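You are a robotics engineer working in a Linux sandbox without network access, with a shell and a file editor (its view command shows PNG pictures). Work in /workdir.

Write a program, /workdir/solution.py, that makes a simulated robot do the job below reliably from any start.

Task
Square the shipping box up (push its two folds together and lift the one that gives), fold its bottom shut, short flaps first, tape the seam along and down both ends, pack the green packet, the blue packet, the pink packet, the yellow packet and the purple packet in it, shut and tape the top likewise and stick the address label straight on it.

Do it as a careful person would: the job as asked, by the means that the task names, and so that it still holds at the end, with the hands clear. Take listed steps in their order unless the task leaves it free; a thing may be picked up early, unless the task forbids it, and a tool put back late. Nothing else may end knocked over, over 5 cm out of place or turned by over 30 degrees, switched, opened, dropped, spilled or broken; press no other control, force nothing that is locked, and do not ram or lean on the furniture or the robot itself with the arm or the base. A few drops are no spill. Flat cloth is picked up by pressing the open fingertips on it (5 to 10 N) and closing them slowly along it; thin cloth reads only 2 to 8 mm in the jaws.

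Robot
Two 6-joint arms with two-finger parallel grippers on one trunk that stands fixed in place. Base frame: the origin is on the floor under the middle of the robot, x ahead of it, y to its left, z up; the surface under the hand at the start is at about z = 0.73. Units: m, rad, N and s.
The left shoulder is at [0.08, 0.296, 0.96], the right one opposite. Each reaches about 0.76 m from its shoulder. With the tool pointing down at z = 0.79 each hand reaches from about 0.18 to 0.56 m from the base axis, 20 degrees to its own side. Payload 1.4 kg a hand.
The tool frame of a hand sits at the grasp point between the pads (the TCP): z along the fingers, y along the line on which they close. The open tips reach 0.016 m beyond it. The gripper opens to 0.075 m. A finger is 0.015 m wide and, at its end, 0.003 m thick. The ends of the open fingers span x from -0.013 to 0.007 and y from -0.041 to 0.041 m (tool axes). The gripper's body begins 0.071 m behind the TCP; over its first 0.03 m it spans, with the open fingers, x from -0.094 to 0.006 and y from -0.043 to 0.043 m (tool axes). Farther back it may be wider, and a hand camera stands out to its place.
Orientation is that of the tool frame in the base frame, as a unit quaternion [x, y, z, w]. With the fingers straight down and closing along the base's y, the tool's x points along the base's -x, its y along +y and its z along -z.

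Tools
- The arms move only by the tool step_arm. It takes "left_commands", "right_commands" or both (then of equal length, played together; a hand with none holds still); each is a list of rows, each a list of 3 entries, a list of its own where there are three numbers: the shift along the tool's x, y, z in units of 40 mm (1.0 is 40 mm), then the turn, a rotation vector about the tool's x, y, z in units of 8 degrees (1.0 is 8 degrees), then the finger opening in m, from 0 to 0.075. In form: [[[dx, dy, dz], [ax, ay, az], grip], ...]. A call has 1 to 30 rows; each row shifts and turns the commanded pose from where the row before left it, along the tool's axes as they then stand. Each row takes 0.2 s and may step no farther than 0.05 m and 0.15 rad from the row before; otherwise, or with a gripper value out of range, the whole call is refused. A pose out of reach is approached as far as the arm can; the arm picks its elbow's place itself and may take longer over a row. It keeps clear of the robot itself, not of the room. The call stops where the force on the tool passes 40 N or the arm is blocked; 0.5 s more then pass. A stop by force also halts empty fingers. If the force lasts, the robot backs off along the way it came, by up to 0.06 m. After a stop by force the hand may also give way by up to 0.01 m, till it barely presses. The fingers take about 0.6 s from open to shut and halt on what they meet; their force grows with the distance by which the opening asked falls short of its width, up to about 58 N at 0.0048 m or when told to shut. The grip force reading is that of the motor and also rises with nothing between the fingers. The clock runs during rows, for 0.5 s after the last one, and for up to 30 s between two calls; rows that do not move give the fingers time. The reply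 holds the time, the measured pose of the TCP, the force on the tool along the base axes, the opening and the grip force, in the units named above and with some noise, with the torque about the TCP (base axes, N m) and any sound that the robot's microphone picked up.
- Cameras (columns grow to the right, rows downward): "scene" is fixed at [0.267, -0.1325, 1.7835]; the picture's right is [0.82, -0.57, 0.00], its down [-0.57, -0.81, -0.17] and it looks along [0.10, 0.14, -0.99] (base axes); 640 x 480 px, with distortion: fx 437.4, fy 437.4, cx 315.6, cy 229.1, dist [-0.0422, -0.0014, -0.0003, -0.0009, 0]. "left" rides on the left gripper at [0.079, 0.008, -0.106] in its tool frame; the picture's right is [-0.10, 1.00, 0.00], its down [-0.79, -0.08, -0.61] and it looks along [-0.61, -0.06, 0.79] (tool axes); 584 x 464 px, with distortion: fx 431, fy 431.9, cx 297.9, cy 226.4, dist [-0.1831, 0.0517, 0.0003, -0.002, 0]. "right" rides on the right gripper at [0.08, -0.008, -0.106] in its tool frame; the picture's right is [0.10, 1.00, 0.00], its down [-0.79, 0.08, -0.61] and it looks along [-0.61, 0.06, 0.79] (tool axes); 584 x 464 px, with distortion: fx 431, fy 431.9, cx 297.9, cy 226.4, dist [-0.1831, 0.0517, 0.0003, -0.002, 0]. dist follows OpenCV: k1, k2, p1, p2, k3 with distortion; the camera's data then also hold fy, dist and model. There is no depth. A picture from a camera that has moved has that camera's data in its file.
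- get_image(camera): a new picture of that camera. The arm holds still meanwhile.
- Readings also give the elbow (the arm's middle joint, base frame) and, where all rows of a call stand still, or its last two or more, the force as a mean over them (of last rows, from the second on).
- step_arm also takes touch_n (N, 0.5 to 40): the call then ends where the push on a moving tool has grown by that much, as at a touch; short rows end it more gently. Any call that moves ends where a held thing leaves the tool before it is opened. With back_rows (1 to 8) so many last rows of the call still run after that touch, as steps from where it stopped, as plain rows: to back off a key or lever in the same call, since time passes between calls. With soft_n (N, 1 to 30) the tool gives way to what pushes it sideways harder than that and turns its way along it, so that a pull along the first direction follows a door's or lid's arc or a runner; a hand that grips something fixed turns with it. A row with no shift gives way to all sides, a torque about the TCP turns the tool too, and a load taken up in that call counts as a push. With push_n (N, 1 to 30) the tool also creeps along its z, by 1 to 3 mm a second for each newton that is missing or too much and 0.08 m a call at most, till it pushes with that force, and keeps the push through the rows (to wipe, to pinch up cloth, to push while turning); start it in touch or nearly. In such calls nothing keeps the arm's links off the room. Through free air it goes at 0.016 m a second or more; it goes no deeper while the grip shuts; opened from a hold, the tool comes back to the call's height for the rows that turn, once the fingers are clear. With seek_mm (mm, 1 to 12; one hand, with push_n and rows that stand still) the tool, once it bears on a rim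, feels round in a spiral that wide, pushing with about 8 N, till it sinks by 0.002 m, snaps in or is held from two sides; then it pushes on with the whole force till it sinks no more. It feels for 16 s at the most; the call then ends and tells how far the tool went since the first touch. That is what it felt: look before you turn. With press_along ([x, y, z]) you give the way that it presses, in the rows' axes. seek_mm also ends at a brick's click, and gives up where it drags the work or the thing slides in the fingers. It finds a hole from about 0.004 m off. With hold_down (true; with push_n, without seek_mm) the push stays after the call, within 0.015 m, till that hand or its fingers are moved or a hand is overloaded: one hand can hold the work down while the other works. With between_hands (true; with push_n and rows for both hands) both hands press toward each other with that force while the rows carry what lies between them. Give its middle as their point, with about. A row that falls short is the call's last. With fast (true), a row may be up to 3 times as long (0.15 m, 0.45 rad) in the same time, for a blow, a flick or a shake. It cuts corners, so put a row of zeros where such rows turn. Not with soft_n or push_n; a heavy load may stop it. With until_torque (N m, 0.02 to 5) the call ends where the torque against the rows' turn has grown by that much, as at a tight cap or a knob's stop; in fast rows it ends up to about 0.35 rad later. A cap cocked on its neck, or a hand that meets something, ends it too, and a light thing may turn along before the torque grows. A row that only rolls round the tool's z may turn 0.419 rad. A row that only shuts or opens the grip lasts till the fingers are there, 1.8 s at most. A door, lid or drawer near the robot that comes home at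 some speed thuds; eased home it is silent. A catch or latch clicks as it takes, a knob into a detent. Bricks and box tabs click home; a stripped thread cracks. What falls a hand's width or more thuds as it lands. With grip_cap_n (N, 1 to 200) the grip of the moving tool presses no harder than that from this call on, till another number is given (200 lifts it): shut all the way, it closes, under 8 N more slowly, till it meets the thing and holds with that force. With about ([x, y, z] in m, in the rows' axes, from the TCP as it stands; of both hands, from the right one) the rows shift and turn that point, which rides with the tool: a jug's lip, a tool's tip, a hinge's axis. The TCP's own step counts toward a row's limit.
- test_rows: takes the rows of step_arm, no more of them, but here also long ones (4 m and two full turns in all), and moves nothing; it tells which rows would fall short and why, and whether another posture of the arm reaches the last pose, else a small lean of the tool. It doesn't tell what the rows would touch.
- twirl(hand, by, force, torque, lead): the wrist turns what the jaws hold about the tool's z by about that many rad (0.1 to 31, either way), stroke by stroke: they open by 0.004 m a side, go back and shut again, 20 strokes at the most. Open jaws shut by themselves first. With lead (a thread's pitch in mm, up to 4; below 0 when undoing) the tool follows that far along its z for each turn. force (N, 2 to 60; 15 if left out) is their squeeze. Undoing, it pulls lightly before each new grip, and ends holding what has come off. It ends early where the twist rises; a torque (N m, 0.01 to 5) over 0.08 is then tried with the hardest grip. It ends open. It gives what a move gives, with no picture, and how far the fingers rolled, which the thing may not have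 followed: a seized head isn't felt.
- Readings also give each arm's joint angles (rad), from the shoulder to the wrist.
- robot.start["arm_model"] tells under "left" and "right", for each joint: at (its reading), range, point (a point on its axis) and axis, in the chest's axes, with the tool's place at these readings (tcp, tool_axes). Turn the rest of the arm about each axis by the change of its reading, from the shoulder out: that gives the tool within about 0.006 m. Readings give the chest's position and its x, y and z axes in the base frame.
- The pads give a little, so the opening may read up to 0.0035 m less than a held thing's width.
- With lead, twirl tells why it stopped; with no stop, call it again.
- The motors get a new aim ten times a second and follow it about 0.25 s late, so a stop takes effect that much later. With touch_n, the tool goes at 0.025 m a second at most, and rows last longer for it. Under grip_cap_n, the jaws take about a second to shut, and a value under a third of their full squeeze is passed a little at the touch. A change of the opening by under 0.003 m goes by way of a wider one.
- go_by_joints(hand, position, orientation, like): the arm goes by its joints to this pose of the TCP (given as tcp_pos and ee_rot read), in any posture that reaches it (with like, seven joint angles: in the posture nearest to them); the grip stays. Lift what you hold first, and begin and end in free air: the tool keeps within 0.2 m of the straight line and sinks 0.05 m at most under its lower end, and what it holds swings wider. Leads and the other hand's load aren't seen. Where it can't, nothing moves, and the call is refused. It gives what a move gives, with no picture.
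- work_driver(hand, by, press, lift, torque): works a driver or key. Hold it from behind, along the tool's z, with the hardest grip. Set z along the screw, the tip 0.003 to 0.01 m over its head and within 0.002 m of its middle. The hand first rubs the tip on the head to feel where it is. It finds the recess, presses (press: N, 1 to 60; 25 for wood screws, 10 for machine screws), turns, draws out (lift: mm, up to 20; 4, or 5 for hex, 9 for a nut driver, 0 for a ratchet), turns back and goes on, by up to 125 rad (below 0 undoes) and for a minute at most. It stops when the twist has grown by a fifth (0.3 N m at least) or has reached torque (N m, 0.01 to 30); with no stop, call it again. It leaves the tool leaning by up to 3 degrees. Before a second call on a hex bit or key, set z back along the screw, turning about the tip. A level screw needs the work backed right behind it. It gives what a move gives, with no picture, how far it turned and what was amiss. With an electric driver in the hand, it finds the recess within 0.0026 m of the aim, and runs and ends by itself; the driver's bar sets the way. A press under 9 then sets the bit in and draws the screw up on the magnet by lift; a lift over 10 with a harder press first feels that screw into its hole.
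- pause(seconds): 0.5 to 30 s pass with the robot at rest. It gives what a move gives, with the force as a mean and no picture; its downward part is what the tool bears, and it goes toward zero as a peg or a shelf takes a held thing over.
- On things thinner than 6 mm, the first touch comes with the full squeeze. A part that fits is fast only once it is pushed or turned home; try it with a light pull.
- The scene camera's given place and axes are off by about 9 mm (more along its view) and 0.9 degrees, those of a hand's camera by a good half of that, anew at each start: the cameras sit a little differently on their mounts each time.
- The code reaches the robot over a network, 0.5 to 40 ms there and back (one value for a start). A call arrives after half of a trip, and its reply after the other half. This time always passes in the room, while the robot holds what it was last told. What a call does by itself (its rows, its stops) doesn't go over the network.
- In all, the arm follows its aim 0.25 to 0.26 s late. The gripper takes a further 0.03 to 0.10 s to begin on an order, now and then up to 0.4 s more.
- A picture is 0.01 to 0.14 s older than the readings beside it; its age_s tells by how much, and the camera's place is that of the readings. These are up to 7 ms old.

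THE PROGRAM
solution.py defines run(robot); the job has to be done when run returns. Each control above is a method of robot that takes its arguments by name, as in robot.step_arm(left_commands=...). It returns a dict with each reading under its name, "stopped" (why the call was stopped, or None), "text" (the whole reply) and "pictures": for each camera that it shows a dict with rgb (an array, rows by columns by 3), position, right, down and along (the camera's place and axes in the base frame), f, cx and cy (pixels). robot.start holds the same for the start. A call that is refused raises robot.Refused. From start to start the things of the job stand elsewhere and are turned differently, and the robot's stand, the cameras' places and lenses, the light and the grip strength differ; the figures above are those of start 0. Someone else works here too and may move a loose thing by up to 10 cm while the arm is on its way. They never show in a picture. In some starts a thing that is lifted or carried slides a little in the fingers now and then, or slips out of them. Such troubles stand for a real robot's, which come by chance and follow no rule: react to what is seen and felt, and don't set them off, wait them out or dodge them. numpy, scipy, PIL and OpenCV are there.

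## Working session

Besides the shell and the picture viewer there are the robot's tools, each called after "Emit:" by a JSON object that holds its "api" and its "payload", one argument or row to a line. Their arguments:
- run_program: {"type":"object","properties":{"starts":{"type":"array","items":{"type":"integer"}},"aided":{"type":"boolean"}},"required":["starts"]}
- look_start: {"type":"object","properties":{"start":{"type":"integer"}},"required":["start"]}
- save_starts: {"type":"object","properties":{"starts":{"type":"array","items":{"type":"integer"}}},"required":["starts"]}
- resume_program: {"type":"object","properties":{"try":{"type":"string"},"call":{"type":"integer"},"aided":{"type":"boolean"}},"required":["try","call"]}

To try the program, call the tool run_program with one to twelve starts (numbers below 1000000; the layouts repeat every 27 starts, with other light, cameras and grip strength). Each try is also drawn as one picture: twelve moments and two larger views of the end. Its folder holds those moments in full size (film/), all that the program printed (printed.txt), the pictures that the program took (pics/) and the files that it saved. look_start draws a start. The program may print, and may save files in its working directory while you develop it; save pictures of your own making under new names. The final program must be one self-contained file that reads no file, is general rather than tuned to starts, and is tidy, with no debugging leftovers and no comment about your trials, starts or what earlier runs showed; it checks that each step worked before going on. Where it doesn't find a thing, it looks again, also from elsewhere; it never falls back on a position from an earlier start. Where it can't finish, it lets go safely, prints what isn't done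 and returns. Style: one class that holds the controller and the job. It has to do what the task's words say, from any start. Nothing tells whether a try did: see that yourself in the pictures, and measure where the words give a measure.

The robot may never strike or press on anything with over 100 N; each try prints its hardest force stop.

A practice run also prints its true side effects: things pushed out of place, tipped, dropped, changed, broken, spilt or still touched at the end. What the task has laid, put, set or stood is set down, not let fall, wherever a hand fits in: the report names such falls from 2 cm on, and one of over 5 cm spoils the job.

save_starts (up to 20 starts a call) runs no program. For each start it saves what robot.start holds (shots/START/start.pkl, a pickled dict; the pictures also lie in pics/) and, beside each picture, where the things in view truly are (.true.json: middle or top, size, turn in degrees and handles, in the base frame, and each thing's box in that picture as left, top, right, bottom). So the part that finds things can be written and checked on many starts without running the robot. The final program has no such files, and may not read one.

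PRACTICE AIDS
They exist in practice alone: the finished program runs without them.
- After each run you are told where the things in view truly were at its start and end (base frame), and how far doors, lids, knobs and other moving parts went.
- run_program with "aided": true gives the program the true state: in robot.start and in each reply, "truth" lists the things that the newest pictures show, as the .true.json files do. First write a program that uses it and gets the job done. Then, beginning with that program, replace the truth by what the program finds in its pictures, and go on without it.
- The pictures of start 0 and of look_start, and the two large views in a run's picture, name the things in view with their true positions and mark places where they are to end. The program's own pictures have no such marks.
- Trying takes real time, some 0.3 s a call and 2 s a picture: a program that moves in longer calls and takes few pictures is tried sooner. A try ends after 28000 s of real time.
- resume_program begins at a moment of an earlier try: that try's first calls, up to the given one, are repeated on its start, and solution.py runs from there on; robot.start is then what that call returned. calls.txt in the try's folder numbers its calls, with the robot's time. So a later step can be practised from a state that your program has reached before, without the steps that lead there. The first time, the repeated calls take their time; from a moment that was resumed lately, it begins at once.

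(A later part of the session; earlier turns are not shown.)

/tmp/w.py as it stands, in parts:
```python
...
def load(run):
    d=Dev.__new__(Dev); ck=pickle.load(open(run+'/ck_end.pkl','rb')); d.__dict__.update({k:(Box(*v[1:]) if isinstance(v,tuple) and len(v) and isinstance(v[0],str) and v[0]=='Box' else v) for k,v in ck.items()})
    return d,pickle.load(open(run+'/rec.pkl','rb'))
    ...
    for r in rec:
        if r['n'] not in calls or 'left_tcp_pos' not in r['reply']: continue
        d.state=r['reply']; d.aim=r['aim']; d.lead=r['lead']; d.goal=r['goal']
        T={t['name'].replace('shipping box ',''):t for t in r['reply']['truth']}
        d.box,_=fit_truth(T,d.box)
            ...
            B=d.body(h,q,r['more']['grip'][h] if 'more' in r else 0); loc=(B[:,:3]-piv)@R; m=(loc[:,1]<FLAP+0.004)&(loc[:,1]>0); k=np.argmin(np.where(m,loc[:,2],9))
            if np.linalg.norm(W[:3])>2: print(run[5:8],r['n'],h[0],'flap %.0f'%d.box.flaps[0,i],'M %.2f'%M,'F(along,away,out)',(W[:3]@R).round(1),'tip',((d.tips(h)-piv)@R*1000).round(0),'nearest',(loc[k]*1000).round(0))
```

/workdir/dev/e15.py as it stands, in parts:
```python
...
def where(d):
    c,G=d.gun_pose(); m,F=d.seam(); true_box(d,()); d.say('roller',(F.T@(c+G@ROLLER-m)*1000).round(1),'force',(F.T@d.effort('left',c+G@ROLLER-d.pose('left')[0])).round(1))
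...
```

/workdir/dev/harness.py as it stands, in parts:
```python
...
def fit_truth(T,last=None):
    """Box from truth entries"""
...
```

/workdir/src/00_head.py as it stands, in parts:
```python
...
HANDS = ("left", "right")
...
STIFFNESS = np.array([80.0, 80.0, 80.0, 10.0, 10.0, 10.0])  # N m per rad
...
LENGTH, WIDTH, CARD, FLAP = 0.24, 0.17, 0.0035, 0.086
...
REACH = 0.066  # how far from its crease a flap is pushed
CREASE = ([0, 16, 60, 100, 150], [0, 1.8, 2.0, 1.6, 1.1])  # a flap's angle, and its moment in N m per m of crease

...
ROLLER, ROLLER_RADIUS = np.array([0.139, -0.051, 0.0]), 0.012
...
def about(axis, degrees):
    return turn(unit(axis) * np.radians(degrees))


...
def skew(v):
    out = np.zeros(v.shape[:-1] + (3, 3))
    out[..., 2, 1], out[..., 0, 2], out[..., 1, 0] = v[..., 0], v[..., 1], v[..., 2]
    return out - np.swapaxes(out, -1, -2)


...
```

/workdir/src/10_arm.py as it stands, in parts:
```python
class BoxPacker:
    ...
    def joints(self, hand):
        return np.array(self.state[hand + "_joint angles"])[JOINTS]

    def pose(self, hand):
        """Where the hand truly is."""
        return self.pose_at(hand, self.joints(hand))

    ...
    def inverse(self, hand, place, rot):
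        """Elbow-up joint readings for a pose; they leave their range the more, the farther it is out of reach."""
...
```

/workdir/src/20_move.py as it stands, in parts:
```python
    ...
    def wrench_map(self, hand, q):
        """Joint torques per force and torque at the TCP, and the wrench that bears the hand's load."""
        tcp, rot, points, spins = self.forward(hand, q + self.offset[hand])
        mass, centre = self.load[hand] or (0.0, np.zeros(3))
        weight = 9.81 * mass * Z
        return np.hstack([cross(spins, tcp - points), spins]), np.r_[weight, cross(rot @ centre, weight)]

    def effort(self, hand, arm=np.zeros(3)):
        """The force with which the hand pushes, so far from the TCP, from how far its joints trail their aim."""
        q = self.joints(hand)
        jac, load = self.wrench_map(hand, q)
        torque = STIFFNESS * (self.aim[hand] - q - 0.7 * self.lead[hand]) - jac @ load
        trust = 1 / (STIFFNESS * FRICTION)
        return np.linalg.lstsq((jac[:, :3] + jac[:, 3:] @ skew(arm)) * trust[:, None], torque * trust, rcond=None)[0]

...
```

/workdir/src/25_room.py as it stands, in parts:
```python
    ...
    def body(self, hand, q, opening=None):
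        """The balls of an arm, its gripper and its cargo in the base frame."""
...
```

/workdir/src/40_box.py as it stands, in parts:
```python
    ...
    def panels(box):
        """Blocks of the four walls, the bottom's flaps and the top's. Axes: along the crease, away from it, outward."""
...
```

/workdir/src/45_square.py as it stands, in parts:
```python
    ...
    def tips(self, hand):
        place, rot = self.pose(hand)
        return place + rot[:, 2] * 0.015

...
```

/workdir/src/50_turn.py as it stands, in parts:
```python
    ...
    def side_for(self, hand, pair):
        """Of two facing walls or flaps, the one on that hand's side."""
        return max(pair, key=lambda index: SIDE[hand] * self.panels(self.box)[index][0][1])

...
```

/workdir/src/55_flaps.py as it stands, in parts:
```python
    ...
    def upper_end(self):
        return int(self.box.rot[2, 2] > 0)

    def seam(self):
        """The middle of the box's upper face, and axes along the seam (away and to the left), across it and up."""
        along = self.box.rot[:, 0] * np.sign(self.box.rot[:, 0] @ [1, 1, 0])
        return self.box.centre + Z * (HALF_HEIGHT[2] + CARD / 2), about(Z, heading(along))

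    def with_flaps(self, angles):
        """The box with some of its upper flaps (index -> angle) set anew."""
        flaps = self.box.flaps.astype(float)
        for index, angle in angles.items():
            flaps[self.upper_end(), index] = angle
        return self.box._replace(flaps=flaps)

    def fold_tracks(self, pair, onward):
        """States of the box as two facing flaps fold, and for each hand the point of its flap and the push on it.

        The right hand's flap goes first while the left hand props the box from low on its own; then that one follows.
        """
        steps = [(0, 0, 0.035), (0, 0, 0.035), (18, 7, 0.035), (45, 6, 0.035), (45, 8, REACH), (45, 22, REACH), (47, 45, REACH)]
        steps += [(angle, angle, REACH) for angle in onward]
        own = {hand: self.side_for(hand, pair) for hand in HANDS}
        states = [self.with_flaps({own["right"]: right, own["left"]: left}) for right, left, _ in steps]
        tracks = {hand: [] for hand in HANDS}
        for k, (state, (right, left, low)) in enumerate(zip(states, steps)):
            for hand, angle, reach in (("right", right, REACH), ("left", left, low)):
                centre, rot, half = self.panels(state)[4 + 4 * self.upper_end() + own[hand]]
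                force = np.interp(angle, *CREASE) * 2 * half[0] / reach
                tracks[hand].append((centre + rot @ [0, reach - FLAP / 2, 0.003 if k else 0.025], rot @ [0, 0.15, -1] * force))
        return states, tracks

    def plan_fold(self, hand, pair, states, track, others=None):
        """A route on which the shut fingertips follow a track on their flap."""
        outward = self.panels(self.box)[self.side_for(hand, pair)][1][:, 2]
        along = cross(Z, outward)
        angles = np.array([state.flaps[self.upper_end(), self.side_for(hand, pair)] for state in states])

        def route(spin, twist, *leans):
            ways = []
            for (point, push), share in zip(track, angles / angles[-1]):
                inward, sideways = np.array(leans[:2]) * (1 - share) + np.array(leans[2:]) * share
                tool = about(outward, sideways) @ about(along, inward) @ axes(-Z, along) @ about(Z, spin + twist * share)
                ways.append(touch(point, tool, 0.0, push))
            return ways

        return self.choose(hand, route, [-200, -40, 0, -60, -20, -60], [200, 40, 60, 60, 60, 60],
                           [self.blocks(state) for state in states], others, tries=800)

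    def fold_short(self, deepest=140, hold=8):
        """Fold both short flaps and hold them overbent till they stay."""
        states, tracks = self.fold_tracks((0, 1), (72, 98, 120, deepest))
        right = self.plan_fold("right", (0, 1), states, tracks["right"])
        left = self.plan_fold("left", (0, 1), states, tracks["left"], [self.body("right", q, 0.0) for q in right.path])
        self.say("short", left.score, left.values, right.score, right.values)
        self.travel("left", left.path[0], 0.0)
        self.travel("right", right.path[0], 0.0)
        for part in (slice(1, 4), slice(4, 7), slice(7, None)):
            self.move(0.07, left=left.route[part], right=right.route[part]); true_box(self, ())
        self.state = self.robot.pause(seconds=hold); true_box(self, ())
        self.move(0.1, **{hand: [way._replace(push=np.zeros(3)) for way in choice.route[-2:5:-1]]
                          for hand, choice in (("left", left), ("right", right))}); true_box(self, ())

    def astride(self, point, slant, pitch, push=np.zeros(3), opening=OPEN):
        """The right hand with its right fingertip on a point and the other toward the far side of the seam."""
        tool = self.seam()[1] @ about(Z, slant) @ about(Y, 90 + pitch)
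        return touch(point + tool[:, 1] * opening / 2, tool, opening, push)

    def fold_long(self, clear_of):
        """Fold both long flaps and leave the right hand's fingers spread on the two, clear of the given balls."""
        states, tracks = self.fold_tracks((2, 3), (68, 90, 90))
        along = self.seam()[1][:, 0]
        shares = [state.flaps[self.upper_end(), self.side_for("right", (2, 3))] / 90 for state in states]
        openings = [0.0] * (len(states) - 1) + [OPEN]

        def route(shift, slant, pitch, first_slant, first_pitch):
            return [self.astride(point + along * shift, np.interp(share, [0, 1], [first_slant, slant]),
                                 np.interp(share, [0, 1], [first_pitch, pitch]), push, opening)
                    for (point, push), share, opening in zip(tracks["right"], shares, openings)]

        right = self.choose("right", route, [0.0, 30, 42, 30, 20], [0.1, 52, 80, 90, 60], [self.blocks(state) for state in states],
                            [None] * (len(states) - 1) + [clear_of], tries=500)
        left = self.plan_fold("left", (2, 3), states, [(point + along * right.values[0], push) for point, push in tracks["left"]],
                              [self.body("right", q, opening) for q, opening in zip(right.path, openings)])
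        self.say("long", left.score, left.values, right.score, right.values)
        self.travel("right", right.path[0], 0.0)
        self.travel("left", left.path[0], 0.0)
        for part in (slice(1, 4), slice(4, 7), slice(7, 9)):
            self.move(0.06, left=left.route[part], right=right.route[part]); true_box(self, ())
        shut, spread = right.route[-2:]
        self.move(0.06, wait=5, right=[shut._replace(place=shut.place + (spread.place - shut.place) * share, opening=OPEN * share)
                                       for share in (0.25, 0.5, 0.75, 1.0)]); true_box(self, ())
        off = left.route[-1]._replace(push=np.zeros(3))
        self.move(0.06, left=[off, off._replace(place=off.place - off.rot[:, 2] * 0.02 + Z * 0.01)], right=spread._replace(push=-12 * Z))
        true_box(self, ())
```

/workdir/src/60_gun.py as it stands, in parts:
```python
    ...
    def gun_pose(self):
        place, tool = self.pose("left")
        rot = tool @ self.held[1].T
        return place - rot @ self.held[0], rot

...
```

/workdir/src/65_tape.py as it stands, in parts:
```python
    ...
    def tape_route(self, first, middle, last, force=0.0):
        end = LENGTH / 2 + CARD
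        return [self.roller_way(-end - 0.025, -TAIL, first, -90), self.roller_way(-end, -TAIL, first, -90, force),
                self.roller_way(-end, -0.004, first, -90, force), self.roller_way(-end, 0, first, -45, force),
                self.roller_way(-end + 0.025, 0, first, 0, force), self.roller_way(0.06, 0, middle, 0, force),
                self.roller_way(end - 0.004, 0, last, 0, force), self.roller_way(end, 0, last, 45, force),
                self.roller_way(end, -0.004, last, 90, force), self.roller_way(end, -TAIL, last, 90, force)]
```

```bash
cd /workdir && cat runs/039_start9/log.txt | cut -c1-260 | head -16; cat > /tmp/w2.py <<'E'
import sys; sys.path.insert(0,'/tmp')
from w import *
run=sys.argv[1]; pair=eval(sys.argv[2]); d,rec=load(run)
for r in rec:
    if r['n'] not in map(int,sys.argv[3:]) or 'left_tcp_pos' not in r['reply']: continue
    d.state=r['reply']; d.aim=r['aim']; d.lead=r['lead']; d.goal=r['goal']
    T={t['name'].replace('shipping box ',''):t for t in r['reply']['truth']}
    d.box,_=fit_truth(T,d.box)
    for h in HANDS:
        q=d.joints(h); i=d.side_for(h,pair); c,R,hf=d.panels(d.box)[4+4*d.upper_end()+i]; piv=c-R[:,1]*FLAP/2
        B=d.body(h,q,r['more']['grip'][h]); loc=(B[:,:3]-piv)@R; m=(loc[:,1]<FLAP+0.004)&(loc[:,1]>0); k=np.argmin(np.where(m,loc[:,2],9))
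        print(r['n'],h[0],'flap %.0f'%d.box.flaps[d.upper_end(),i],'F(along,away,out)',(d.effort(h)@R).round(1),'tip',((d.tips(h)-piv)@R*1000).round(0),'nearest',(loc[k]*1000).round(0),'z',(d.pose(h)[1][:,2]@R).round(2))
E
python3 /tmp/w2.py runs/039_start9 "(2,3)" 61 62 63 64
```

```text
#59 BOX [0.39  0.06  0.866] a [ 0.9   0.43 -0.  ] h [ 0. -0. -1.] skew 90.5 [[89, 91, -1, -1], [0, 0, 0, 1]] err 0.5
#59 long 1.0439586713165954 [ 91.3009  11.4811  60.     -55.4725  58.1473  26.7395] 1.0770160024056805 [ 0.0956 49.9717 48.6539 63.8505 20.6043]
#60 140.6 |r [ 0.524 -0.015  0.989] e[-0.8 -1.3  0.4] 0.7d F[0.3 0.3 0.5] g0.1/46  
#61 143.0 |l [0.416 0.211 0.953] e[-0.4  0.7 -3. ] 0.6d F[ 1.3 -1.2 -0.5] g0.0/43  
#62 145.5 |l [0.428 0.188 0.953] e[ 0.1  0.8 -3.3] 0.5d F[ 2.4 -4.6  0.2] g0.0/43 |r [0.498 0.043 0.973] e[ 4.2 -8.2 -1.5] 1.6d F[-2.4  7.2 -5. ] g0.1/46  
#62 BOX [0.393 0.061 0.866] a [ 0.89  0.45 -0.  ] h [ 0. -0. -1.] skew 90.6 [[89, 91, 5, 35], [0, 0, 0, 1]] err 0.7
#63 148.3 |l [0.449 0.162 0.956] e[ -1.6  12.8 -16.4] 4.6d F[ 3.4 -9.1 -2.6] g0.0/42 |r [0.5   0.039 0.96 ] e[  7.1 -13.5 -12.4] 4.1d F[-3.4  7.1 -2.4] g0.1/46  
#63 BOX [0.404 0.039 0.866] a [0.91 0.42 0.  ] h [-0.  0. -1.] skew 91.0 [[89, 91, 10, 62], [0, 0, 0, 7]] err 0.9
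#64 150.8 |l [0.462 0.138 0.901] e[ -2.5   5.9 -26.1] 5.1d F[ 0.1 -0.5 -0.3] g0.0/42 |r [0.469 0.072 0.917] e[-14.5  -0.7 -14. ] 3.8d F[ 0.5  0.1 -3.5] g0.1/46  
#64 BOX [0.413 0.012 0.866] a [0.94 0.34 0.  ] h [ 0. -0. -1.] skew 91.1 [[107, 91, 1, 51], [0, 0, 0, 4]] err 0.6
#65 153.2 |r [0.445 0.072 0.912] e[ -1.9 -10.2 -19.2] 3.8d F[-0.5  1.3 -4.1] g74.5/0  
#65 BOX [0.419 0.019 0.87 ] a [ 0.96  0.27 -0.  ] h [ 0.01 -0.04 -1.  ] skew 91.4 [[119, 91, -6, 38], [0, 0, 0, 1]] err 0.7
#66 155.1 |l [0.462 0.151 0.944] e[ 0.6  1.2 -2.7] 0.3d F[-0.7  0.2  0. ] g0.0/42 |r [0.427 0.055 0.89 ] e[-20.2 -27.5 -41.3] 10.1d F[-0.1  1.  -6.9] g75.0/0  
#66 BOX [0.401 0.027 0.866] a [ 1.    0.09 -0.  ] h [-0. -0. -1.] skew 91.6 [[130, 91, -3, 38], [0, 0, 0, 1]] err 0.5
#67 BOX [0.401 0.027 0.866] a [ 1.    0.09 -0.  ] h [-0.  0. -1.] skew 91.6 [[129, 91, -3, 38], [0, 0, 0, 1]] err 0.5
#67 MARK long
61 l flap -1 F(along,away,out) [ 0.7 -0.6 -1.7] tip [95. 32. 25.] nearest [99. 44. 23.] z [ 0.41 -0.31 -0.86]
61 r flap -1 F(along,away,out) [-0.4  0.5 -0.2] tip [-94.  66.  24.] nearest [-95.  80.  21.] z [-0.41 -0.38 -0.83]
62 l flap 5 F(along,away,out) [ 0.1  0.6 -5.2] tip [95. 32.  1.] nearest [92. 35. -1.] z [ 0.37 -0.25 -0.89]
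62 r flap 35 F(along,away,out) [-1.   0.2 -9. ] tip [-92.  58.  -0.] nearest [-91.  61.   3.] z [-0.47 -0.09 -0.88]
63 l flap 10 F(along,away,out) [ -0.8  -0.8 -10. ] tip [96. 32.  0.] nearest [92. 38. -1.] z [ 0.17 -0.39 -0.9 ]
63 r flap 62 F(along,away,out) [ 0.1  5.7 -5.8] tip [-92.  66.   3.] nearest [-91.  68.   8.] z [-0.45  0.26 -0.85]
64 l flap 1 F(along,away,out) [-0.1 -0.3 -0.5] tip [ 88. -24.   3.] nearest [93. 11. 25.] z [-0.14 -0.53 -0.84]
64 r flap 51 F(along,away,out) [-0.5 -2.2 -2.7] tip [-76.  97. -92.] nearest [-77.  90. -12.] z [-0.31 -0.06 -0.95]
```

```bash
cd /workdir && python3 - <<'E'
s=open('src/55_flaps.py').read()
a=s.index('    def fold_tracks('); b=s.index('    def plan_fold(')
s=s[:a]+'''    def fold_tracks(self, pair, onward):
        """States of the box as two facing flaps fold together, and for each hand the point of its flap and the push on it.

        The pushes cancel. They trail the flaps' turn, so that the flap that stands more upright bears the greater moment.
        """
        angles = (0, 0, 14, 30, 48, *onward)
        states = [self.with_flaps(dict.fromkeys(pair, angle)) for angle in angles]
        tracks = {hand: [] for hand in HANDS}
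        for k, (state, angle) in enumerate(zip(states, angles)):
            for hand in HANDS:
                centre, rot, half = self.panels(state)[4 + 4 * self.upper_end() + self.side_for(hand, pair)]
                push = rot @ [0, np.interp(angle, [0, 30, 60, 100], [0.1, 0.5, 0.5, 0.0]), -1] * np.interp(angle, *CREASE)
                tracks[hand].append((centre + rot @ [0, REACH - FLAP / 2, 0.003 if k else 0.025], push * 2 * half[0] / REACH))
        return states, tracks

'''+s[b:]
s=s.replace("[-200, -40, 0, -60, -20, -60], [200, 40, 60, 60, 60, 60],","[-200, -40, 40, -45, -20, -60], [200, 40, 70, 45, 60, 60],")
s=s.replace("for part in (slice(1, 4), slice(4, 7), slice(7, None)):","for part in (slice(1, 5), slice(5, None)):").replace("choice.route[-2:5:-1]","choice.route[-2:3:-1]")
s=s.replace("[0.0, 30, 42, 30, 20], [0.1, 52, 80, 90, 60]","[0.0, 30, 42, 55, 10], [0.09, 52, 80, 90, 25]").replace("for part in (slice(1, 4), slice(4, 7), slice(7, 9)):","for part in (slice(1, 3), slice(3, 5), slice(5, 7)):")
open('src/55_flaps.py','w').write(s)
s=open('src/00_head.py').read()
s=s.replace("[0, 1.8, 2.0, 1.6, 1.1]","[0, 1.9, 2.1, 1.7, 1.1]")
open('src/00_head.py','w').write(s)
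E
python3 dev/mk.py dev/e15.py runs/037_start9/ck_yawed.pkl && time python3 dev/dry.py 9 resume && grep -v '|' /tmp/dry/log.txt | cut -c1-200 | grep -v roller | tail -20
```

```text
resume at call 58
dry: 75 s, 108 calls
#59 long 1.0588953478365701 [77.2835  7.6172 59.5767 -2.0851 60.     -5.5458] 1.0119319612491755 [ 0.0553 52.     42.     60.059  12.4555]
#67 MARK long
#77 MARK gun
#93 MARK far
#93 hold 1.50 [-0.03 41.   61.  ]
#99 MARK down
#108 MARK end
real	0m7.685s
user	0m7.696s
sys	0m0.115s
```

Emit:
{"api": "resume_program", "payload": {
  "try": "runs/037_start9",
  "call": 58,
  "aided": true
}}

```text
start 9: the program ran to its end; ended at 203 s after 35 calls; force stops 0; side effects: tape gun is still touched; picture: runs/040_start9/film.png
truly, at the start (base frame, m): shipping box middle [0.415, 0.185, 0.732], turned -90.0 degrees; green packet middle [0.61, 0.27, 0.746], turned -87.0 degrees; shipping box inside top [0.37, 0.185, 0.818], turned -90.0 degrees; blue packet middle [0.61, 0.15, 0.745], turned -92.0 degrees; pink packet middle [0.654, 0.033, 0.742], turned -7.0 degrees; yellow packet middle [0.651, -0.132, 0.744], turned -78.0 degrees; purple packet middle [0.391, -0.2, 0.742], turned 75.0 degrees; address label middle [0.48, -0.2, 0.805], turned -90.0 degrees; shipping box back bottom flap middle [0.321, 0.015, 0.742], turned to 0.0 degrees (shut 90.0, open 0.0); shipping box back wall middle [0.415, 0.015, 0.742], turned to 178.0 degrees (shut 90.0, open 0.0); shipping box left bottom flap middle [0.325, 0.22, 0.739], turned to 0.0 degrees (shut 90.0, open 0.0); shipping box back top flap middle [0.509, 0.015, 0.742], turned to 0.0 degrees (shut 90.0, open 0.0); label feeder middle [0.506, -0.2, 0.767], turned -90.0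 degrees; shipping box front bottom flap middle [0.321, 0.185, 0.732], turned to 0.0 degrees (shut 90.0, open 0.0); shipping box left wall middle [0.415, 0.22, 0.739], turned to 2.0 degrees (shut 90.0, open 0.0); shipping box left top flap middle [0.505, 0.22, 0.739], turned to 0.0 degrees (shut 90.0, open 0.0)
truly, at the end (base frame, m): shipping box middle [0.651, 0.233, 0.909], turned -173.0 degrees; green packet middle [0.61, 0.27, 0.746], turned -87.0 degrees; pink packet middle [0.704, 0.021, 0.742], turned -52.0 degrees; yellow packet middle [0.651, -0.132, 0.744], turned -78.0 degrees; purple packet middle [0.391, -0.2, 0.742], turned 75.0 degrees; address label middle [0.48, -0.2, 0.805], turned -90.0 degrees; red tape gun middle [0.56, 0.139, 1.055], turned -156.0 degrees; shipping box right bottom flap middle [0.623, 0.144, 0.991], turned to 91.0 degrees (shut 90.0, open 0.0); shipping box right wall middle [0.562, 0.135, 0.978], turned to 90.5 degrees (shut 90.0, open 0.0); shipping box front bottom flap middle [0.684, 0.194, 0.951], turned to 90.1 degrees (shut 90.0, open 0.0); shipping box back bottom flap middle [0.696, 0.108, 0.95], turned to 90.1 degrees (shut 90.0, open 0.0); shipping box back wall middle [0.673, 0.061, 0.909], turned to 89.5 degrees (shut 90.0, open 0.0); shipping box right top flap middle [0.513, 0.129, 0.903], turned to 1.5 degrees (shut 90.0, open 0.0); shipping box left bottom flap middle [0.753, 0.158, 0.903], turned to 89.8 degrees (shut 90.0, open 0.0); shipping box front top flap middle [0.598, 0.226, 0.831], turned to 0.7 degrees (shut 90.0, open 0.0); shipping box back top flap middle [0.62, 0.055, 0.831], turned to 0.4 degrees (shut 90.0, open 0.0)
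truly, parts that move: shipping box back bottom flap turns from 90 (shut) to 0 (open) degrees: 0 at the start, -1.4 to 90.3 on the way, 90.1 at the end; shipping box back wall turns from 90 (shut) to 0 (open) degrees: 178 at the start, 89.4 to 178 on the way, 89.5 at the end; shipping box left bottom flap turns from 90 (shut) to 0 (open) degrees: 0 at the start, 0 to 90.9 on the way, 89.8 at the end; shipping box back top flap turns from 90 (shut) to 0 (open) degrees: 0 at the start, 0 to 1.2 on the way, 0.4 at the end; shipping box front bottom flap turns from 90 (shut) to 0 (open) degrees: 0 at the start, -1.3 to 90.3 on the way, 90.1 at the end; shipping box left wall turns from 90 (shut) to 0 (open) degrees: 2 at the start, 2 to 90.6 on the way, 90.5 at the end; shipping box left top flap turns from 90 (shut) to 0 (open) degrees: 0 at the start, 0 to 0 on the way, 0 at the end; shipping box right bottom flap turns from 90 (shut) to 0 (open) degrees: 91.4 at the start, 91 to 91.4 on the way, 91 at the end
Traceback (most recent call last):
  File "solution.py", line 1109, in run
    try: main(d)
         ~~~~^^^
  File "solution.py", line 1200, in main
    tape1(d)
    ~~~~~^^^
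  File "solution.py", line 1214, in tape1
    c=show(d,'hold',d.choose('right',lambda s,*a:[d.astride(m+F@[s,-0.025,0.03],*a),d.astride(m+F@[s,-0.025,0.002],*a,-Z*8)],[-0.06,30,42],[0.0,52,80],others=[others]*2))
  File "solution.py", line 1176, in show
    def show(d,name,c): d.say(name,'%.2f'%c.score,None if c.values is None else c.values.round(3)); assert c.score>0.3,name; return c
                                                                                                           ^^^^^^^^^^^
AssertionError: hold
```

```bash
cd /workdir && cat runs/040_start9/log.txt | cut -c1-230 | head -62; ls runs/040_start9/*.png
```

```text
#59 BOX [0.39  0.06  0.866] a [ 0.9   0.43 -0.  ] h [ 0. -0. -1.] skew 90.5 [[89, 91, -1, -1], [0, 0, 0, 1]] err 0.5
#59 long 1.0299847861433835 [123.9807 -14.3974  55.394  -30.9777  41.4137  35.2187] 1.0284185452912977 [ 0.0588 52.     42.     61.3715 16.5207]
#60 139.6 |r [ 0.491 -0.03   0.987] e[-0.3 -0.5 -0.2] 0.3d F[-0.1 -0.1  0.2] g0.1/46  
#61 142.1 |l [0.386 0.195 0.986] e[ 0.8  0.4 -3.7] 0.5d F[-0.2 -0.2 -0. ] g0.0/43  
#62 143.8 |l [0.405 0.161 0.989] e[ 1.9 -0.1 -0.6] 0.2d F[ 2.2 -5.5 -0. ] g0.0/42 |r [0.473 0.004 0.985] e[-1.2 -1.  -2.1] 0.9d F[-2.2  6.3 -0.5] g0.1/46  
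#62 BOX [0.392 0.06  0.868] a [0.91 0.42 0.  ] h [ 0.01 -0.   -1.  ] skew 90.3 [[89, 91, 14, 13], [0, 0, 0, 1]] err 0.6
#63 146.0 |l [0.423 0.133 0.969] e[ 1.7  2.  -3.9] 1.1d F[ 2.4 -6.8 -1.6] g0.0/42 |r [0.46  0.035 0.969] e[ 0.7 -1.8 -1.3] 0.4d F[-2.8  8.  -3.7] g0.1/46  
#63 BOX [0.392 0.065 0.866] a [0.91 0.41 0.  ] h [ 0. -0. -1.] skew 90.4 [[89, 91, 50, 46], [0, 0, 0, 0]] err 0.9
#64 148.4 |l [0.44  0.117 0.931] e[4.5 2.  1.7] 1.5d F[-0.2 -1.4 -6.2] g0.0/43 |r [0.447 0.06  0.932] e[-3.2  4.1  1.8] 1.0d F[ 0.3  0.4 -6.7] g0.1/46  
#64 BOX [0.392 0.064 0.866] a [ 0.91  0.41 -0.  ] h [ 0. -0. -1.] skew 90.4 [[90, 91, 90, 90], [0, 0, 0, 1]] err 0.6
#65 150.7 |r [0.415 0.068 0.933] e[1.4 3.9 3.1] 1.4d F[-0.7 -0.3 -6.3] g74.8/0  
#65 BOX [0.391 0.065 0.866] a [0.91 0.41 0.  ] h [ 0. -0. -1.] skew 90.6 [[91, 91, 90, 89], [0, 0, 0, 0]] err 0.5
#66 152.9 |l [0.437 0.131 0.95 ] e[ 0.2  0.3 -1.6] 0.3d F[0.2 0.2 0.1] g0.0/42 |r [0.411 0.064 0.93 ] e[-2.5  0.2  0.1] 0.2d F[ -0.   -0.4 -12.1] g74.8/0  
#66 BOX [0.391 0.065 0.866] a [0.91 0.41 0.  ] h [ 0. -0. -1.] skew 90.6 [[91, 91, 90, 90], [0, 0, 0, 0]] err 0.5
#67 BOX [0.391 0.065 0.866] a [0.91 0.41 0.  ] h [ 0.  0. -1.] skew 90.6 [[91, 91, 90, 90], [0, 0, 0, 0]] err 0.5
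#67 MARK long
#68 159.2 |l [0.422 0.643 0.826] e[0.9 2.2 0.7] 0.4d F[ 0.   0.1 -0.2] g49.5/0  
#69 160.7 |l [0.419 0.641 0.755] e[-1.6 -0.1 -0.3] 0.3d F[ 0.1 -0.1 -0.3] g49.5/0  
#70 162.9 |l [0.418 0.639 0.75 ] e[-2.8 -1.5 -5.3] 0.6d F[-0.2 -0.   0.4] g21.8/60  
#71 164.4 |l [0.417 0.644 0.796] e[-2.4  2.  -3.3] 0.6d F[0.4 0.3 0.6] g21.8/60  
#72 BOX [0.391 0.065 0.866] a [0.91 0.41 0.  ] h [ 0.  0. -1.] skew 90.6 [[91, 91, 90, 90], [0, 0, 0, 0]] err 0.5
#73 172.7 |l [0.279 0.083 1.165] e[-0.2  3.3  2.5] 0.8d F[ 1.  -1.1 -1. ] g21.8/60  
#74 174.9 |l [ 0.219 -0.023  1.062] e[0.8 0.5 0.6] 0.3d F[ 0.7 -2.2 -0.6] g21.8/60  
#77 BOX [0.391 0.065 0.866] a [0.91 0.41 0.  ] h [ 0.  0. -1.] skew 90.6 [[91, 91, 90, 90], [0, 0, 0, 0]] err 0.5
#77 MARK gun
#78 178.0 |l [ 0.246 -0.011  1.062] e[4.8 1.9 0.9] 1.4d F[ 5.9 -1.8 -0.8] g21.8/60  
#78 BOX [0.391 0.065 0.866] a [0.91 0.41 0.  ] h [ 0.  0. -1.] skew 90.6 [[91, 91, 90, 90], [0, 0, 0, 0]] err 0.5
#78 roller [-126.4   -1.   -53.5] force [3.2 0.7 0.7]
#80 179.9 |l [ 0.245 -0.011  1.115] e[4.3 2.3 2.7] 1.7d F[ 4.8  0.7 -0.6] g21.8/60  heard: rip
#80 BOX [0.391 0.065 0.866] a [0.91 0.41 0.  ] h [ 0.  0. -1.] skew 90.6 [[91, 91, 90, 90], [0, 0, 0, 0]] err 0.5
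#80 roller [-126.5   -2.3   -0.7] force [3.  1.7 1.2]
#82 183.3 |l [0.261 0.014 1.057] e[-13.9  12.2 -70.9] 16.2d F[ 1.5 -1.2 -2.2] g21.8/60  heard: rip, snap
#82 BOX [0.391 0.065 0.866] a [0.91 0.41 0.  ] h [ 0.  0. -1.] skew 90.6 [[91, 91, 90, 90], [0, 0, 0, 0]] err 0.5
#82 roller [-131.1   66.7  -52.9] force [ 0.5 -0.  -1.8]
#85 186.6 |r [0.408 0.034 0.976] e[ 0.2 -1.3 -0.5] 0.5d F[0.3 0.3 0.2] g74.8/0  
#85 BOX [0.392 0.065 0.866] a [ 0.91  0.41 -0.  ] h [ 0. -0. -1.] skew 90.6 [[90, 91, 90, 90], [0, 0, 0, 0]] err 0.5
#85 roller [-130.2   66.8  -52.9] force [ 0.4 -0.2 -2.1]
#86 193.2 |r [ 0.325 -0.092  1.007] e[ 2.2 -2.7  1.8] 0.2d F[-2.2 -0.6  2.6] g74.8/0  
#87 BOX [0.392 0.065 0.866] a [ 0.91  0.41 -0.  ] h [-0. -0. -1.] skew 90.6 [[90, 91, 90, 90], [0, 0, 0, 0]] err 0.5
#87 roller [-130.9   67.7  -54.8] force [ 0.3  0.1 -1.4]
#88 196.2 |l [0.367 0.06  1.057] e[-15.9   8.7 -71.4] 17.0d F[ 0.4 -0.1 -0.2] g21.8/60  
#88 BOX [0.482 0.094 0.866] a [ 0.96  0.29 -0.  ] h [-0. -0. -1.] skew 90.5 [[90, 91, 90, 90], [0, 0, 0, 0]] err 0.6
#88 roller [-33.8  55.6 -55.8] force [0.1 0.3 0.4]
#91 202.4 |l [0.613 0.153 1.084] e[  3.3  -0.4 -10. ] 2.1d F[ 0.8  0.3 -1.3] g21.8/60  
#91 BOX [0.662 0.147 0.909] a [ 0.82  0.1  -0.57] h [-0.56 -0.07 -0.82] skew 90.5 [[90, 91, 90, 90], [0, 2, 0, 0]] err 0.6
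#91 roller [32.  13.8 -2.1] force [ 0.  -0.  -1.1]
#93 MARK far
#93 hold -3.97 [-0.06  45.297 42.   ]
#93 Traceback (most recent call last):
  File "solution.py", line 1109, in run
    try: main(d)
         ~~~~^^^
  File "solution.py", line 1200, in main
    tape1(d)
    ~~~~~^^^
  File "solution.py", line 1214, in tape1
    c=show(d,'hold',d.choose('right',lambda s,*a:[d.astride(m+F@[s,-0.025,0.03],*a),d.astride(m+F@[s,-0.025,0.002],*a,-Z*8)],[-0.06,30,42],[0.0,52,80],others=[others]*2))
  File "solution.py", line 1176, in show
    def show(d,name,c): d.say(name,'%.2f'%c.score,None if c.values is None else c.values.round(3)); assert c.score>0.3,name; return c
                                                                                                           ^^^^^^^^^^^
AssertionError: hold

runs/040_start9/film.png
runs/040_start9/v0059_scene.png
runs/040_start9/v0067_scene.png
runs/040_start9/v0072_scene.png
runs/040_start9/v0075_scene.png
runs/040_start9/v0076_left.png
runs/040_start9/v0077_right.png
runs/040_start9/v0079_left.png
runs/040_start9/v0081_left.png
runs/040_start9/v0083_left.png
runs/040_start9/v0084_scene.png
runs/040_start9/v0087_right.png
runs/040_start9/v0089_right.png
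runs/040_start9/v0090_scene.png
runs/040_start9/v0092_right.png
runs/040_start9/v0093_scene.png
```

View /workdir/runs/040_start9/film.png

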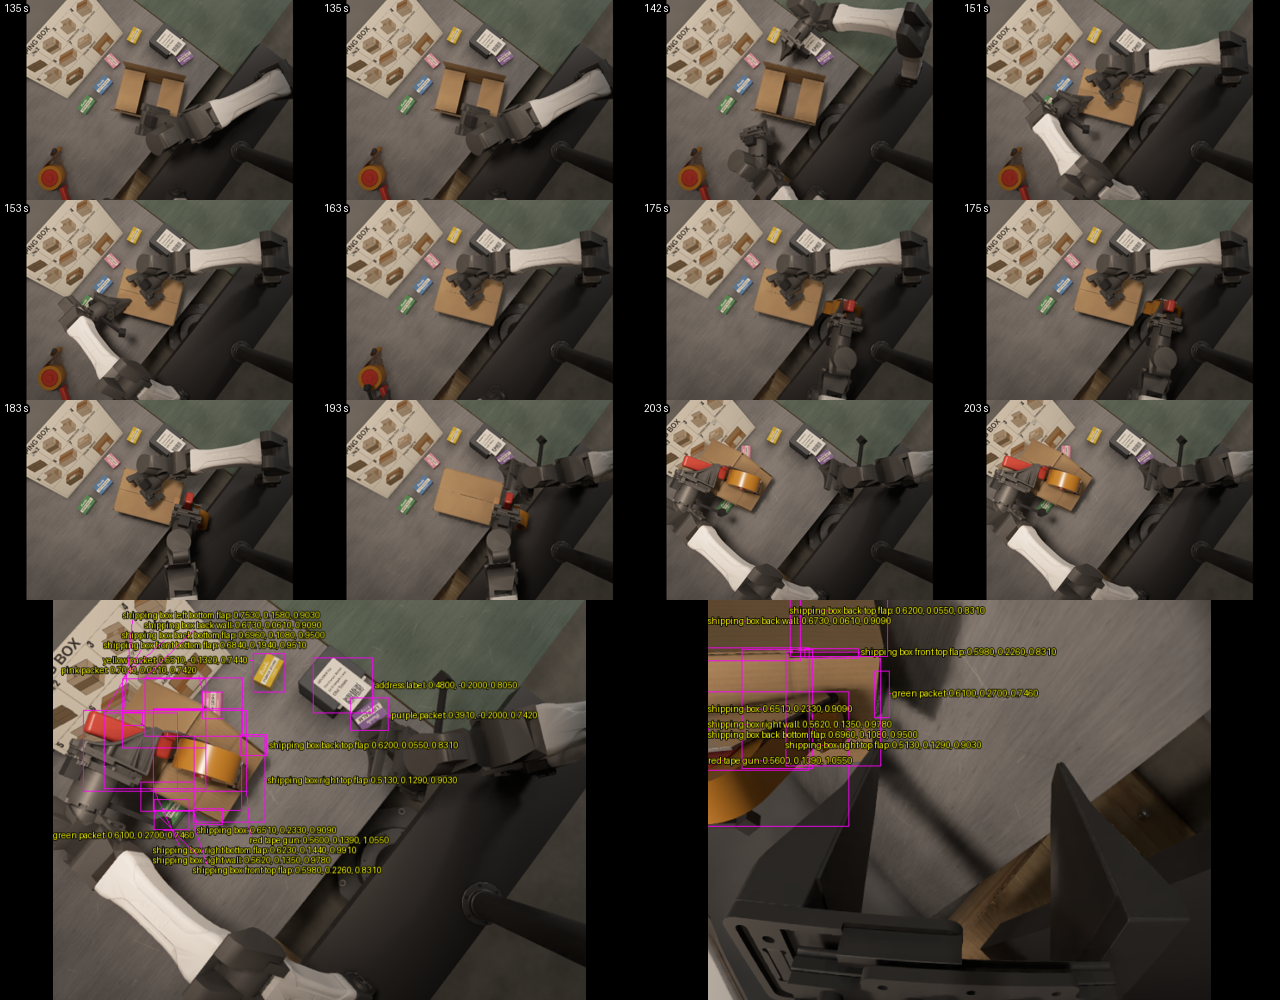

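```bash
cd /workdir && cat dev/mont.py; R=runs/040_start9; python3 dev/mont.py $R/v0076_left.png $R/v0079_left.png $R/v0081_left.png $R/v0083_left.png $R/v0087_right.png $R/v0089_right.png
```

```text
import sys
from PIL import Image, ImageDraw
def mont(files,out,cols=3,scale=1.0,crop=None):
    ims=[Image.open(f).convert('RGB') for f in files]
    if crop: ims=[i.crop(crop) for i in ims]
    w=int(max(i.width for i in ims)*scale);h=int(max(i.height for i in ims)*scale)
    cols=min(cols,len(ims))
    W=Image.new('RGB',(w*cols,h*((len(ims)+cols-1)//cols)))
    for k,im in enumerate(ims):
        im=im.resize((int(im.width*scale),int(im.height*scale)),Image.LANCZOS)
        ImageDraw.Draw(im).text((3,3),files[k].split('/')[-1],fill=(255,255,0))
        W.paste(im,((k%cols)*w,(k//cols)*h))
    W.save(out)
if __name__=='__main__':
    a=sys.argv[1:]; cols=int(a[0]); scale=float(a[1]); crop=None
    if ',' in a[2]: crop=tuple(map(int,a[2].split(','))); a=a[1:]
    mont(a[2:],'/workdir/v/m.png',cols,scale,crop)Traceback (most recent call last):
  File "/workdir/dev/mont.py", line 15, in <module>
    a=sys.argv[1:]; cols=int(a[0]); scale=float(a[1]); crop=None
                         ~~~^^^^^^
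ValueError: invalid literal for int() with base 10: 'runs/040_start9/v0076_left.png'
```

View /workdir/v/m.png

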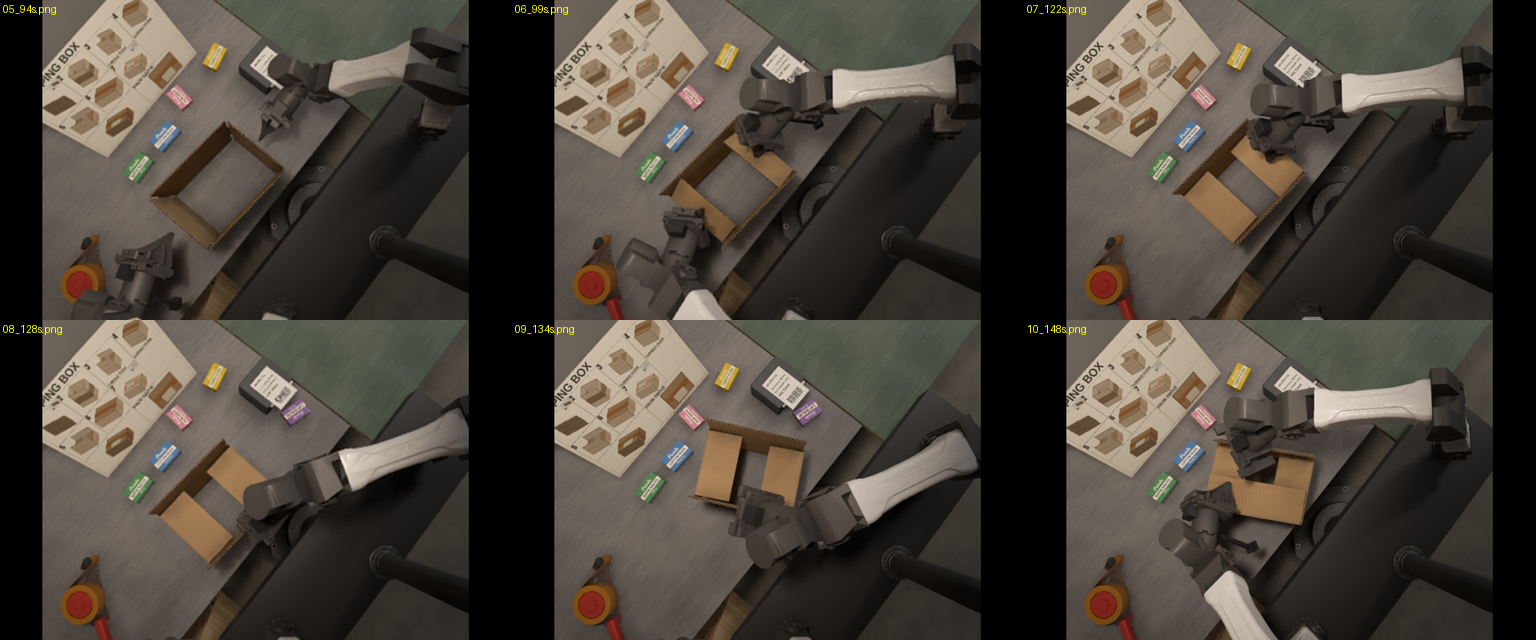

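```bash
cd /workdir && R=runs/040_start9; python3 dev/mont.py 3 0.9 $R/v0076_left.png $R/v0081_left.png $R/v0083_left.png $R/v0084_scene.png $R/v0087_right.png $R/v0089_right.png
```

```text
(no output)
```

View /workdir/v/m.png

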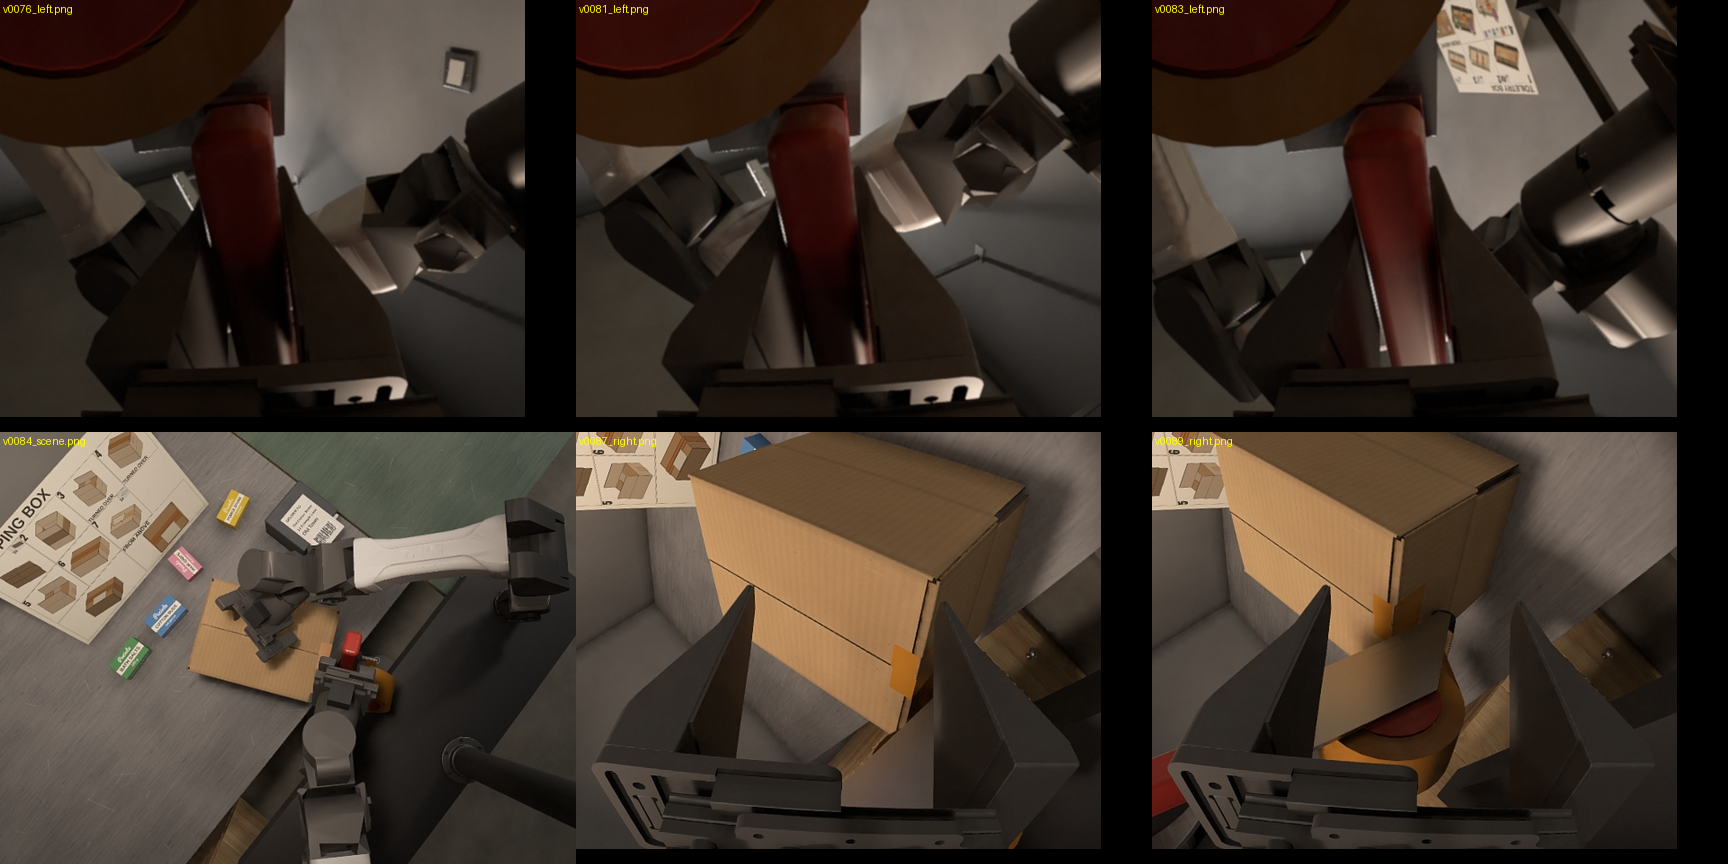

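```bash
cd /workdir
cat > /tmp/w3.py <<'E'
import sys; sys.path.insert(0,'/tmp')
from w import *
d,rec=load(sys.argv[1])
for r in rec:
    if 'left_tcp_pos' in r['reply']: d.state=r['reply']; d.aim=r['aim']; d.lead=r['lead']; d.goal=r['goal']; d.load=r['load']
    T={t['name'].replace('shipping box ',''):t for t in r['reply'].get('truth') or []}
    g=T.get('red tape gun')
    if g and r['n']>=70 and d.load['left']:
        c,G=d.gun_pose(); print(r['n'],r['name'],'gun truth - model (u,v,w)',(G.T@(g['centre']-c)*1000).round(1),g['yaw'],g['tilt'], 'model tilt %.1f'%np.degrees(np.arccos(G[2,2])))
print(g)
d.box=d.box._replace(centre=np.array([0.391,0.065,0.866]),rot=np.column_stack([about(Z,24.3)@X,-about(Z,24.3)@Y,-Z])); m,F=d.seam()
for w in d.tape_route(0,-25,-45):
    q=d.inverse('left',*w[:2]); jac,_=d.wrench_map('left',q); G=w.rot@d.held[1].T; arm=G@(ROLLER-d.held[0]); J=jac[:,:3]+jac[:,3:]@skew(arm)
    C=F.T@(J.T@(J/STIFFNESS[:,None]))@F*1000; print(q.round(2),C.round(1).tolist())
E
python3 /tmp/w3.py runs/040_start9
```

```text
71 step_arm gun truth - model (u,v,w) [-0.3  2.8 -1. ] -29.0 0 model tilt 0.7
72 get_image gun truth - model (u,v,w) [-0.3  2.8 -1. ] -29.0 0 model tilt 0.7
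73 step_arm gun truth - model (u,v,w) [-1.5  0.5  2.5] -170.0 78 model tilt 78.2
74 step_arm gun truth - model (u,v,w) [-2.   0.7  1.9] -137.0 90 model tilt 90.1
75 get_image gun truth - model (u,v,w) [-2.   0.7  1.9] -132.0 90 model tilt 90.1
76 get_image gun truth - model (u,v,w) [-2.   0.7  1.9] -127.0 90 model tilt 90.1
77 get_image gun truth - model (u,v,w) [-2.   0.7  1.9] -126.0 90 model tilt 90.1
78 step_arm gun truth - model (u,v,w) [-2.2  5.6  2.4] -79.0 91 model tilt 90.3
79 get_image gun truth - model (u,v,w) [-2.2  5.6  2.4] -79.0 91 model tilt 90.3
80 step_arm gun truth - model (u,v,w) [-1.5  5.4  2.3] -67.0 91 model tilt 90.9
81 get_image gun truth - model (u,v,w) [-1.5  5.4  2.3] -67.0 91 model tilt 90.9
82 step_arm gun truth - model (u,v,w) [-1.8  2.6  1.9] 144.0 76 model tilt 75.5
83 get_image gun truth - model (u,v,w) [-1.8  2.6  1.9] 144.0 76 model tilt 75.5
84 get_image gun truth - model (u,v,w) [-1.8  2.6  1.9] 144.0 76 model tilt 75.5
85 step_arm gun truth - model (u,v,w) [-0.9  1.9  2.2] 144.0 76 model tilt 75.5
86 step_arm gun truth - model (u,v,w) [-2.   3.3  1.9] 143.0 76 model tilt 75.2
87 get_image gun truth - model (u,v,w) [-2.   3.3  1.9] 143.0 76 model tilt 75.2
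88 step_arm gun truth - model (u,v,w) [-1.1  1.9  1.6] 162.0 78 model tilt 78.1
89 get_image gun truth - model (u,v,w) [-1.1  1.9  1.6] 162.0 78 model tilt 78.1
90 get_image gun truth - model (u,v,w) [-1.1  1.9  1.6] 162.0 78 model tilt 78.1
91 step_arm gun truth - model (u,v,w) [-0.6  2.4 -0.4] -156.0 91 model tilt 90.0
92 get_image gun truth - model (u,v,w) [-0.6  2.4 -0.4] -156.0 91 model tilt 90.0
93 get_image gun truth - model (u,v,w) [-0.6  2.4 -0.4] -156.0 91 model tilt 90.0
{'name': 'red tape gun', 'centre': [0.56, 0.139, 1.055], 'size': [0.307, 0.125, 0.058], 'yaw': -156.0, 'tilt': 91, 'foot_top_z': [0.9, 1.209], 'handles': [[0.631, 0.17, 1.11]]}
[ 1.11 -0.57  2.55 -0.31  1.55  0.01] [[10.6, 0.3, 1.2], [0.3, 8.6, -8.2], [1.2, -8.2, 9.4]]
[ 0.99 -0.55  2.55 -0.32  1.43 -0.  ] [[10.8, -0.5, 2.2], [-0.5, 8.4, -8.2], [2.2, -8.2, 9.6]]
[ 0.98 -0.57  2.35 -0.1   1.43 -0.  ] [[10.8, -0.5, 2.1], [-0.5, 8.0, -7.7], [2.1, -7.7, 9.6]]
[ 0.97 -0.57  2.3  -0.06  1.41 -0.01] [[10.8, -0.6, 2.2], [-0.6, 7.9, -7.6], [2.2, -7.6, 9.6]]
[ 0.81 -0.53  2.27 -0.06  1.26 -0.03] [[11.4, -1.4, 3.3], [-1.4, 7.4, -7.2], [3.3, -7.2, 9.6]]
[ 0.11  0.21  1.66 -0.06  0.51  0.22] [[16.2, -3.1, 0.5], [-3.1, 3.0, -1.5], [0.5, -1.5, 4.4]]
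[-0.02  0.76  1.    0.11  0.34  0.49] [[13.1, -2.5, -3.6], [-2.5, 3.1, 0.6], [-3.6, 0.6, 5.3]]
[-0.03  0.82  0.9   0.15  0.33  0.48] [[13.1, -2.3, -3.7], [-2.3, 3.1, 0.6], [-3.7, 0.6, 5.4]]
[-0.03  0.84  0.92  0.12  0.33  0.48] [[13.2, -2.3, -3.6], [-2.3, 3.2, 0.6], [-3.6, 0.6, 5.4]]
[-0.03  0.85  1.1  -0.07  0.33  0.48] [[13.5, -2.4, -3.3], [-2.4, 3.2, 0.5], [-3.3, 0.5, 5.4]]
```

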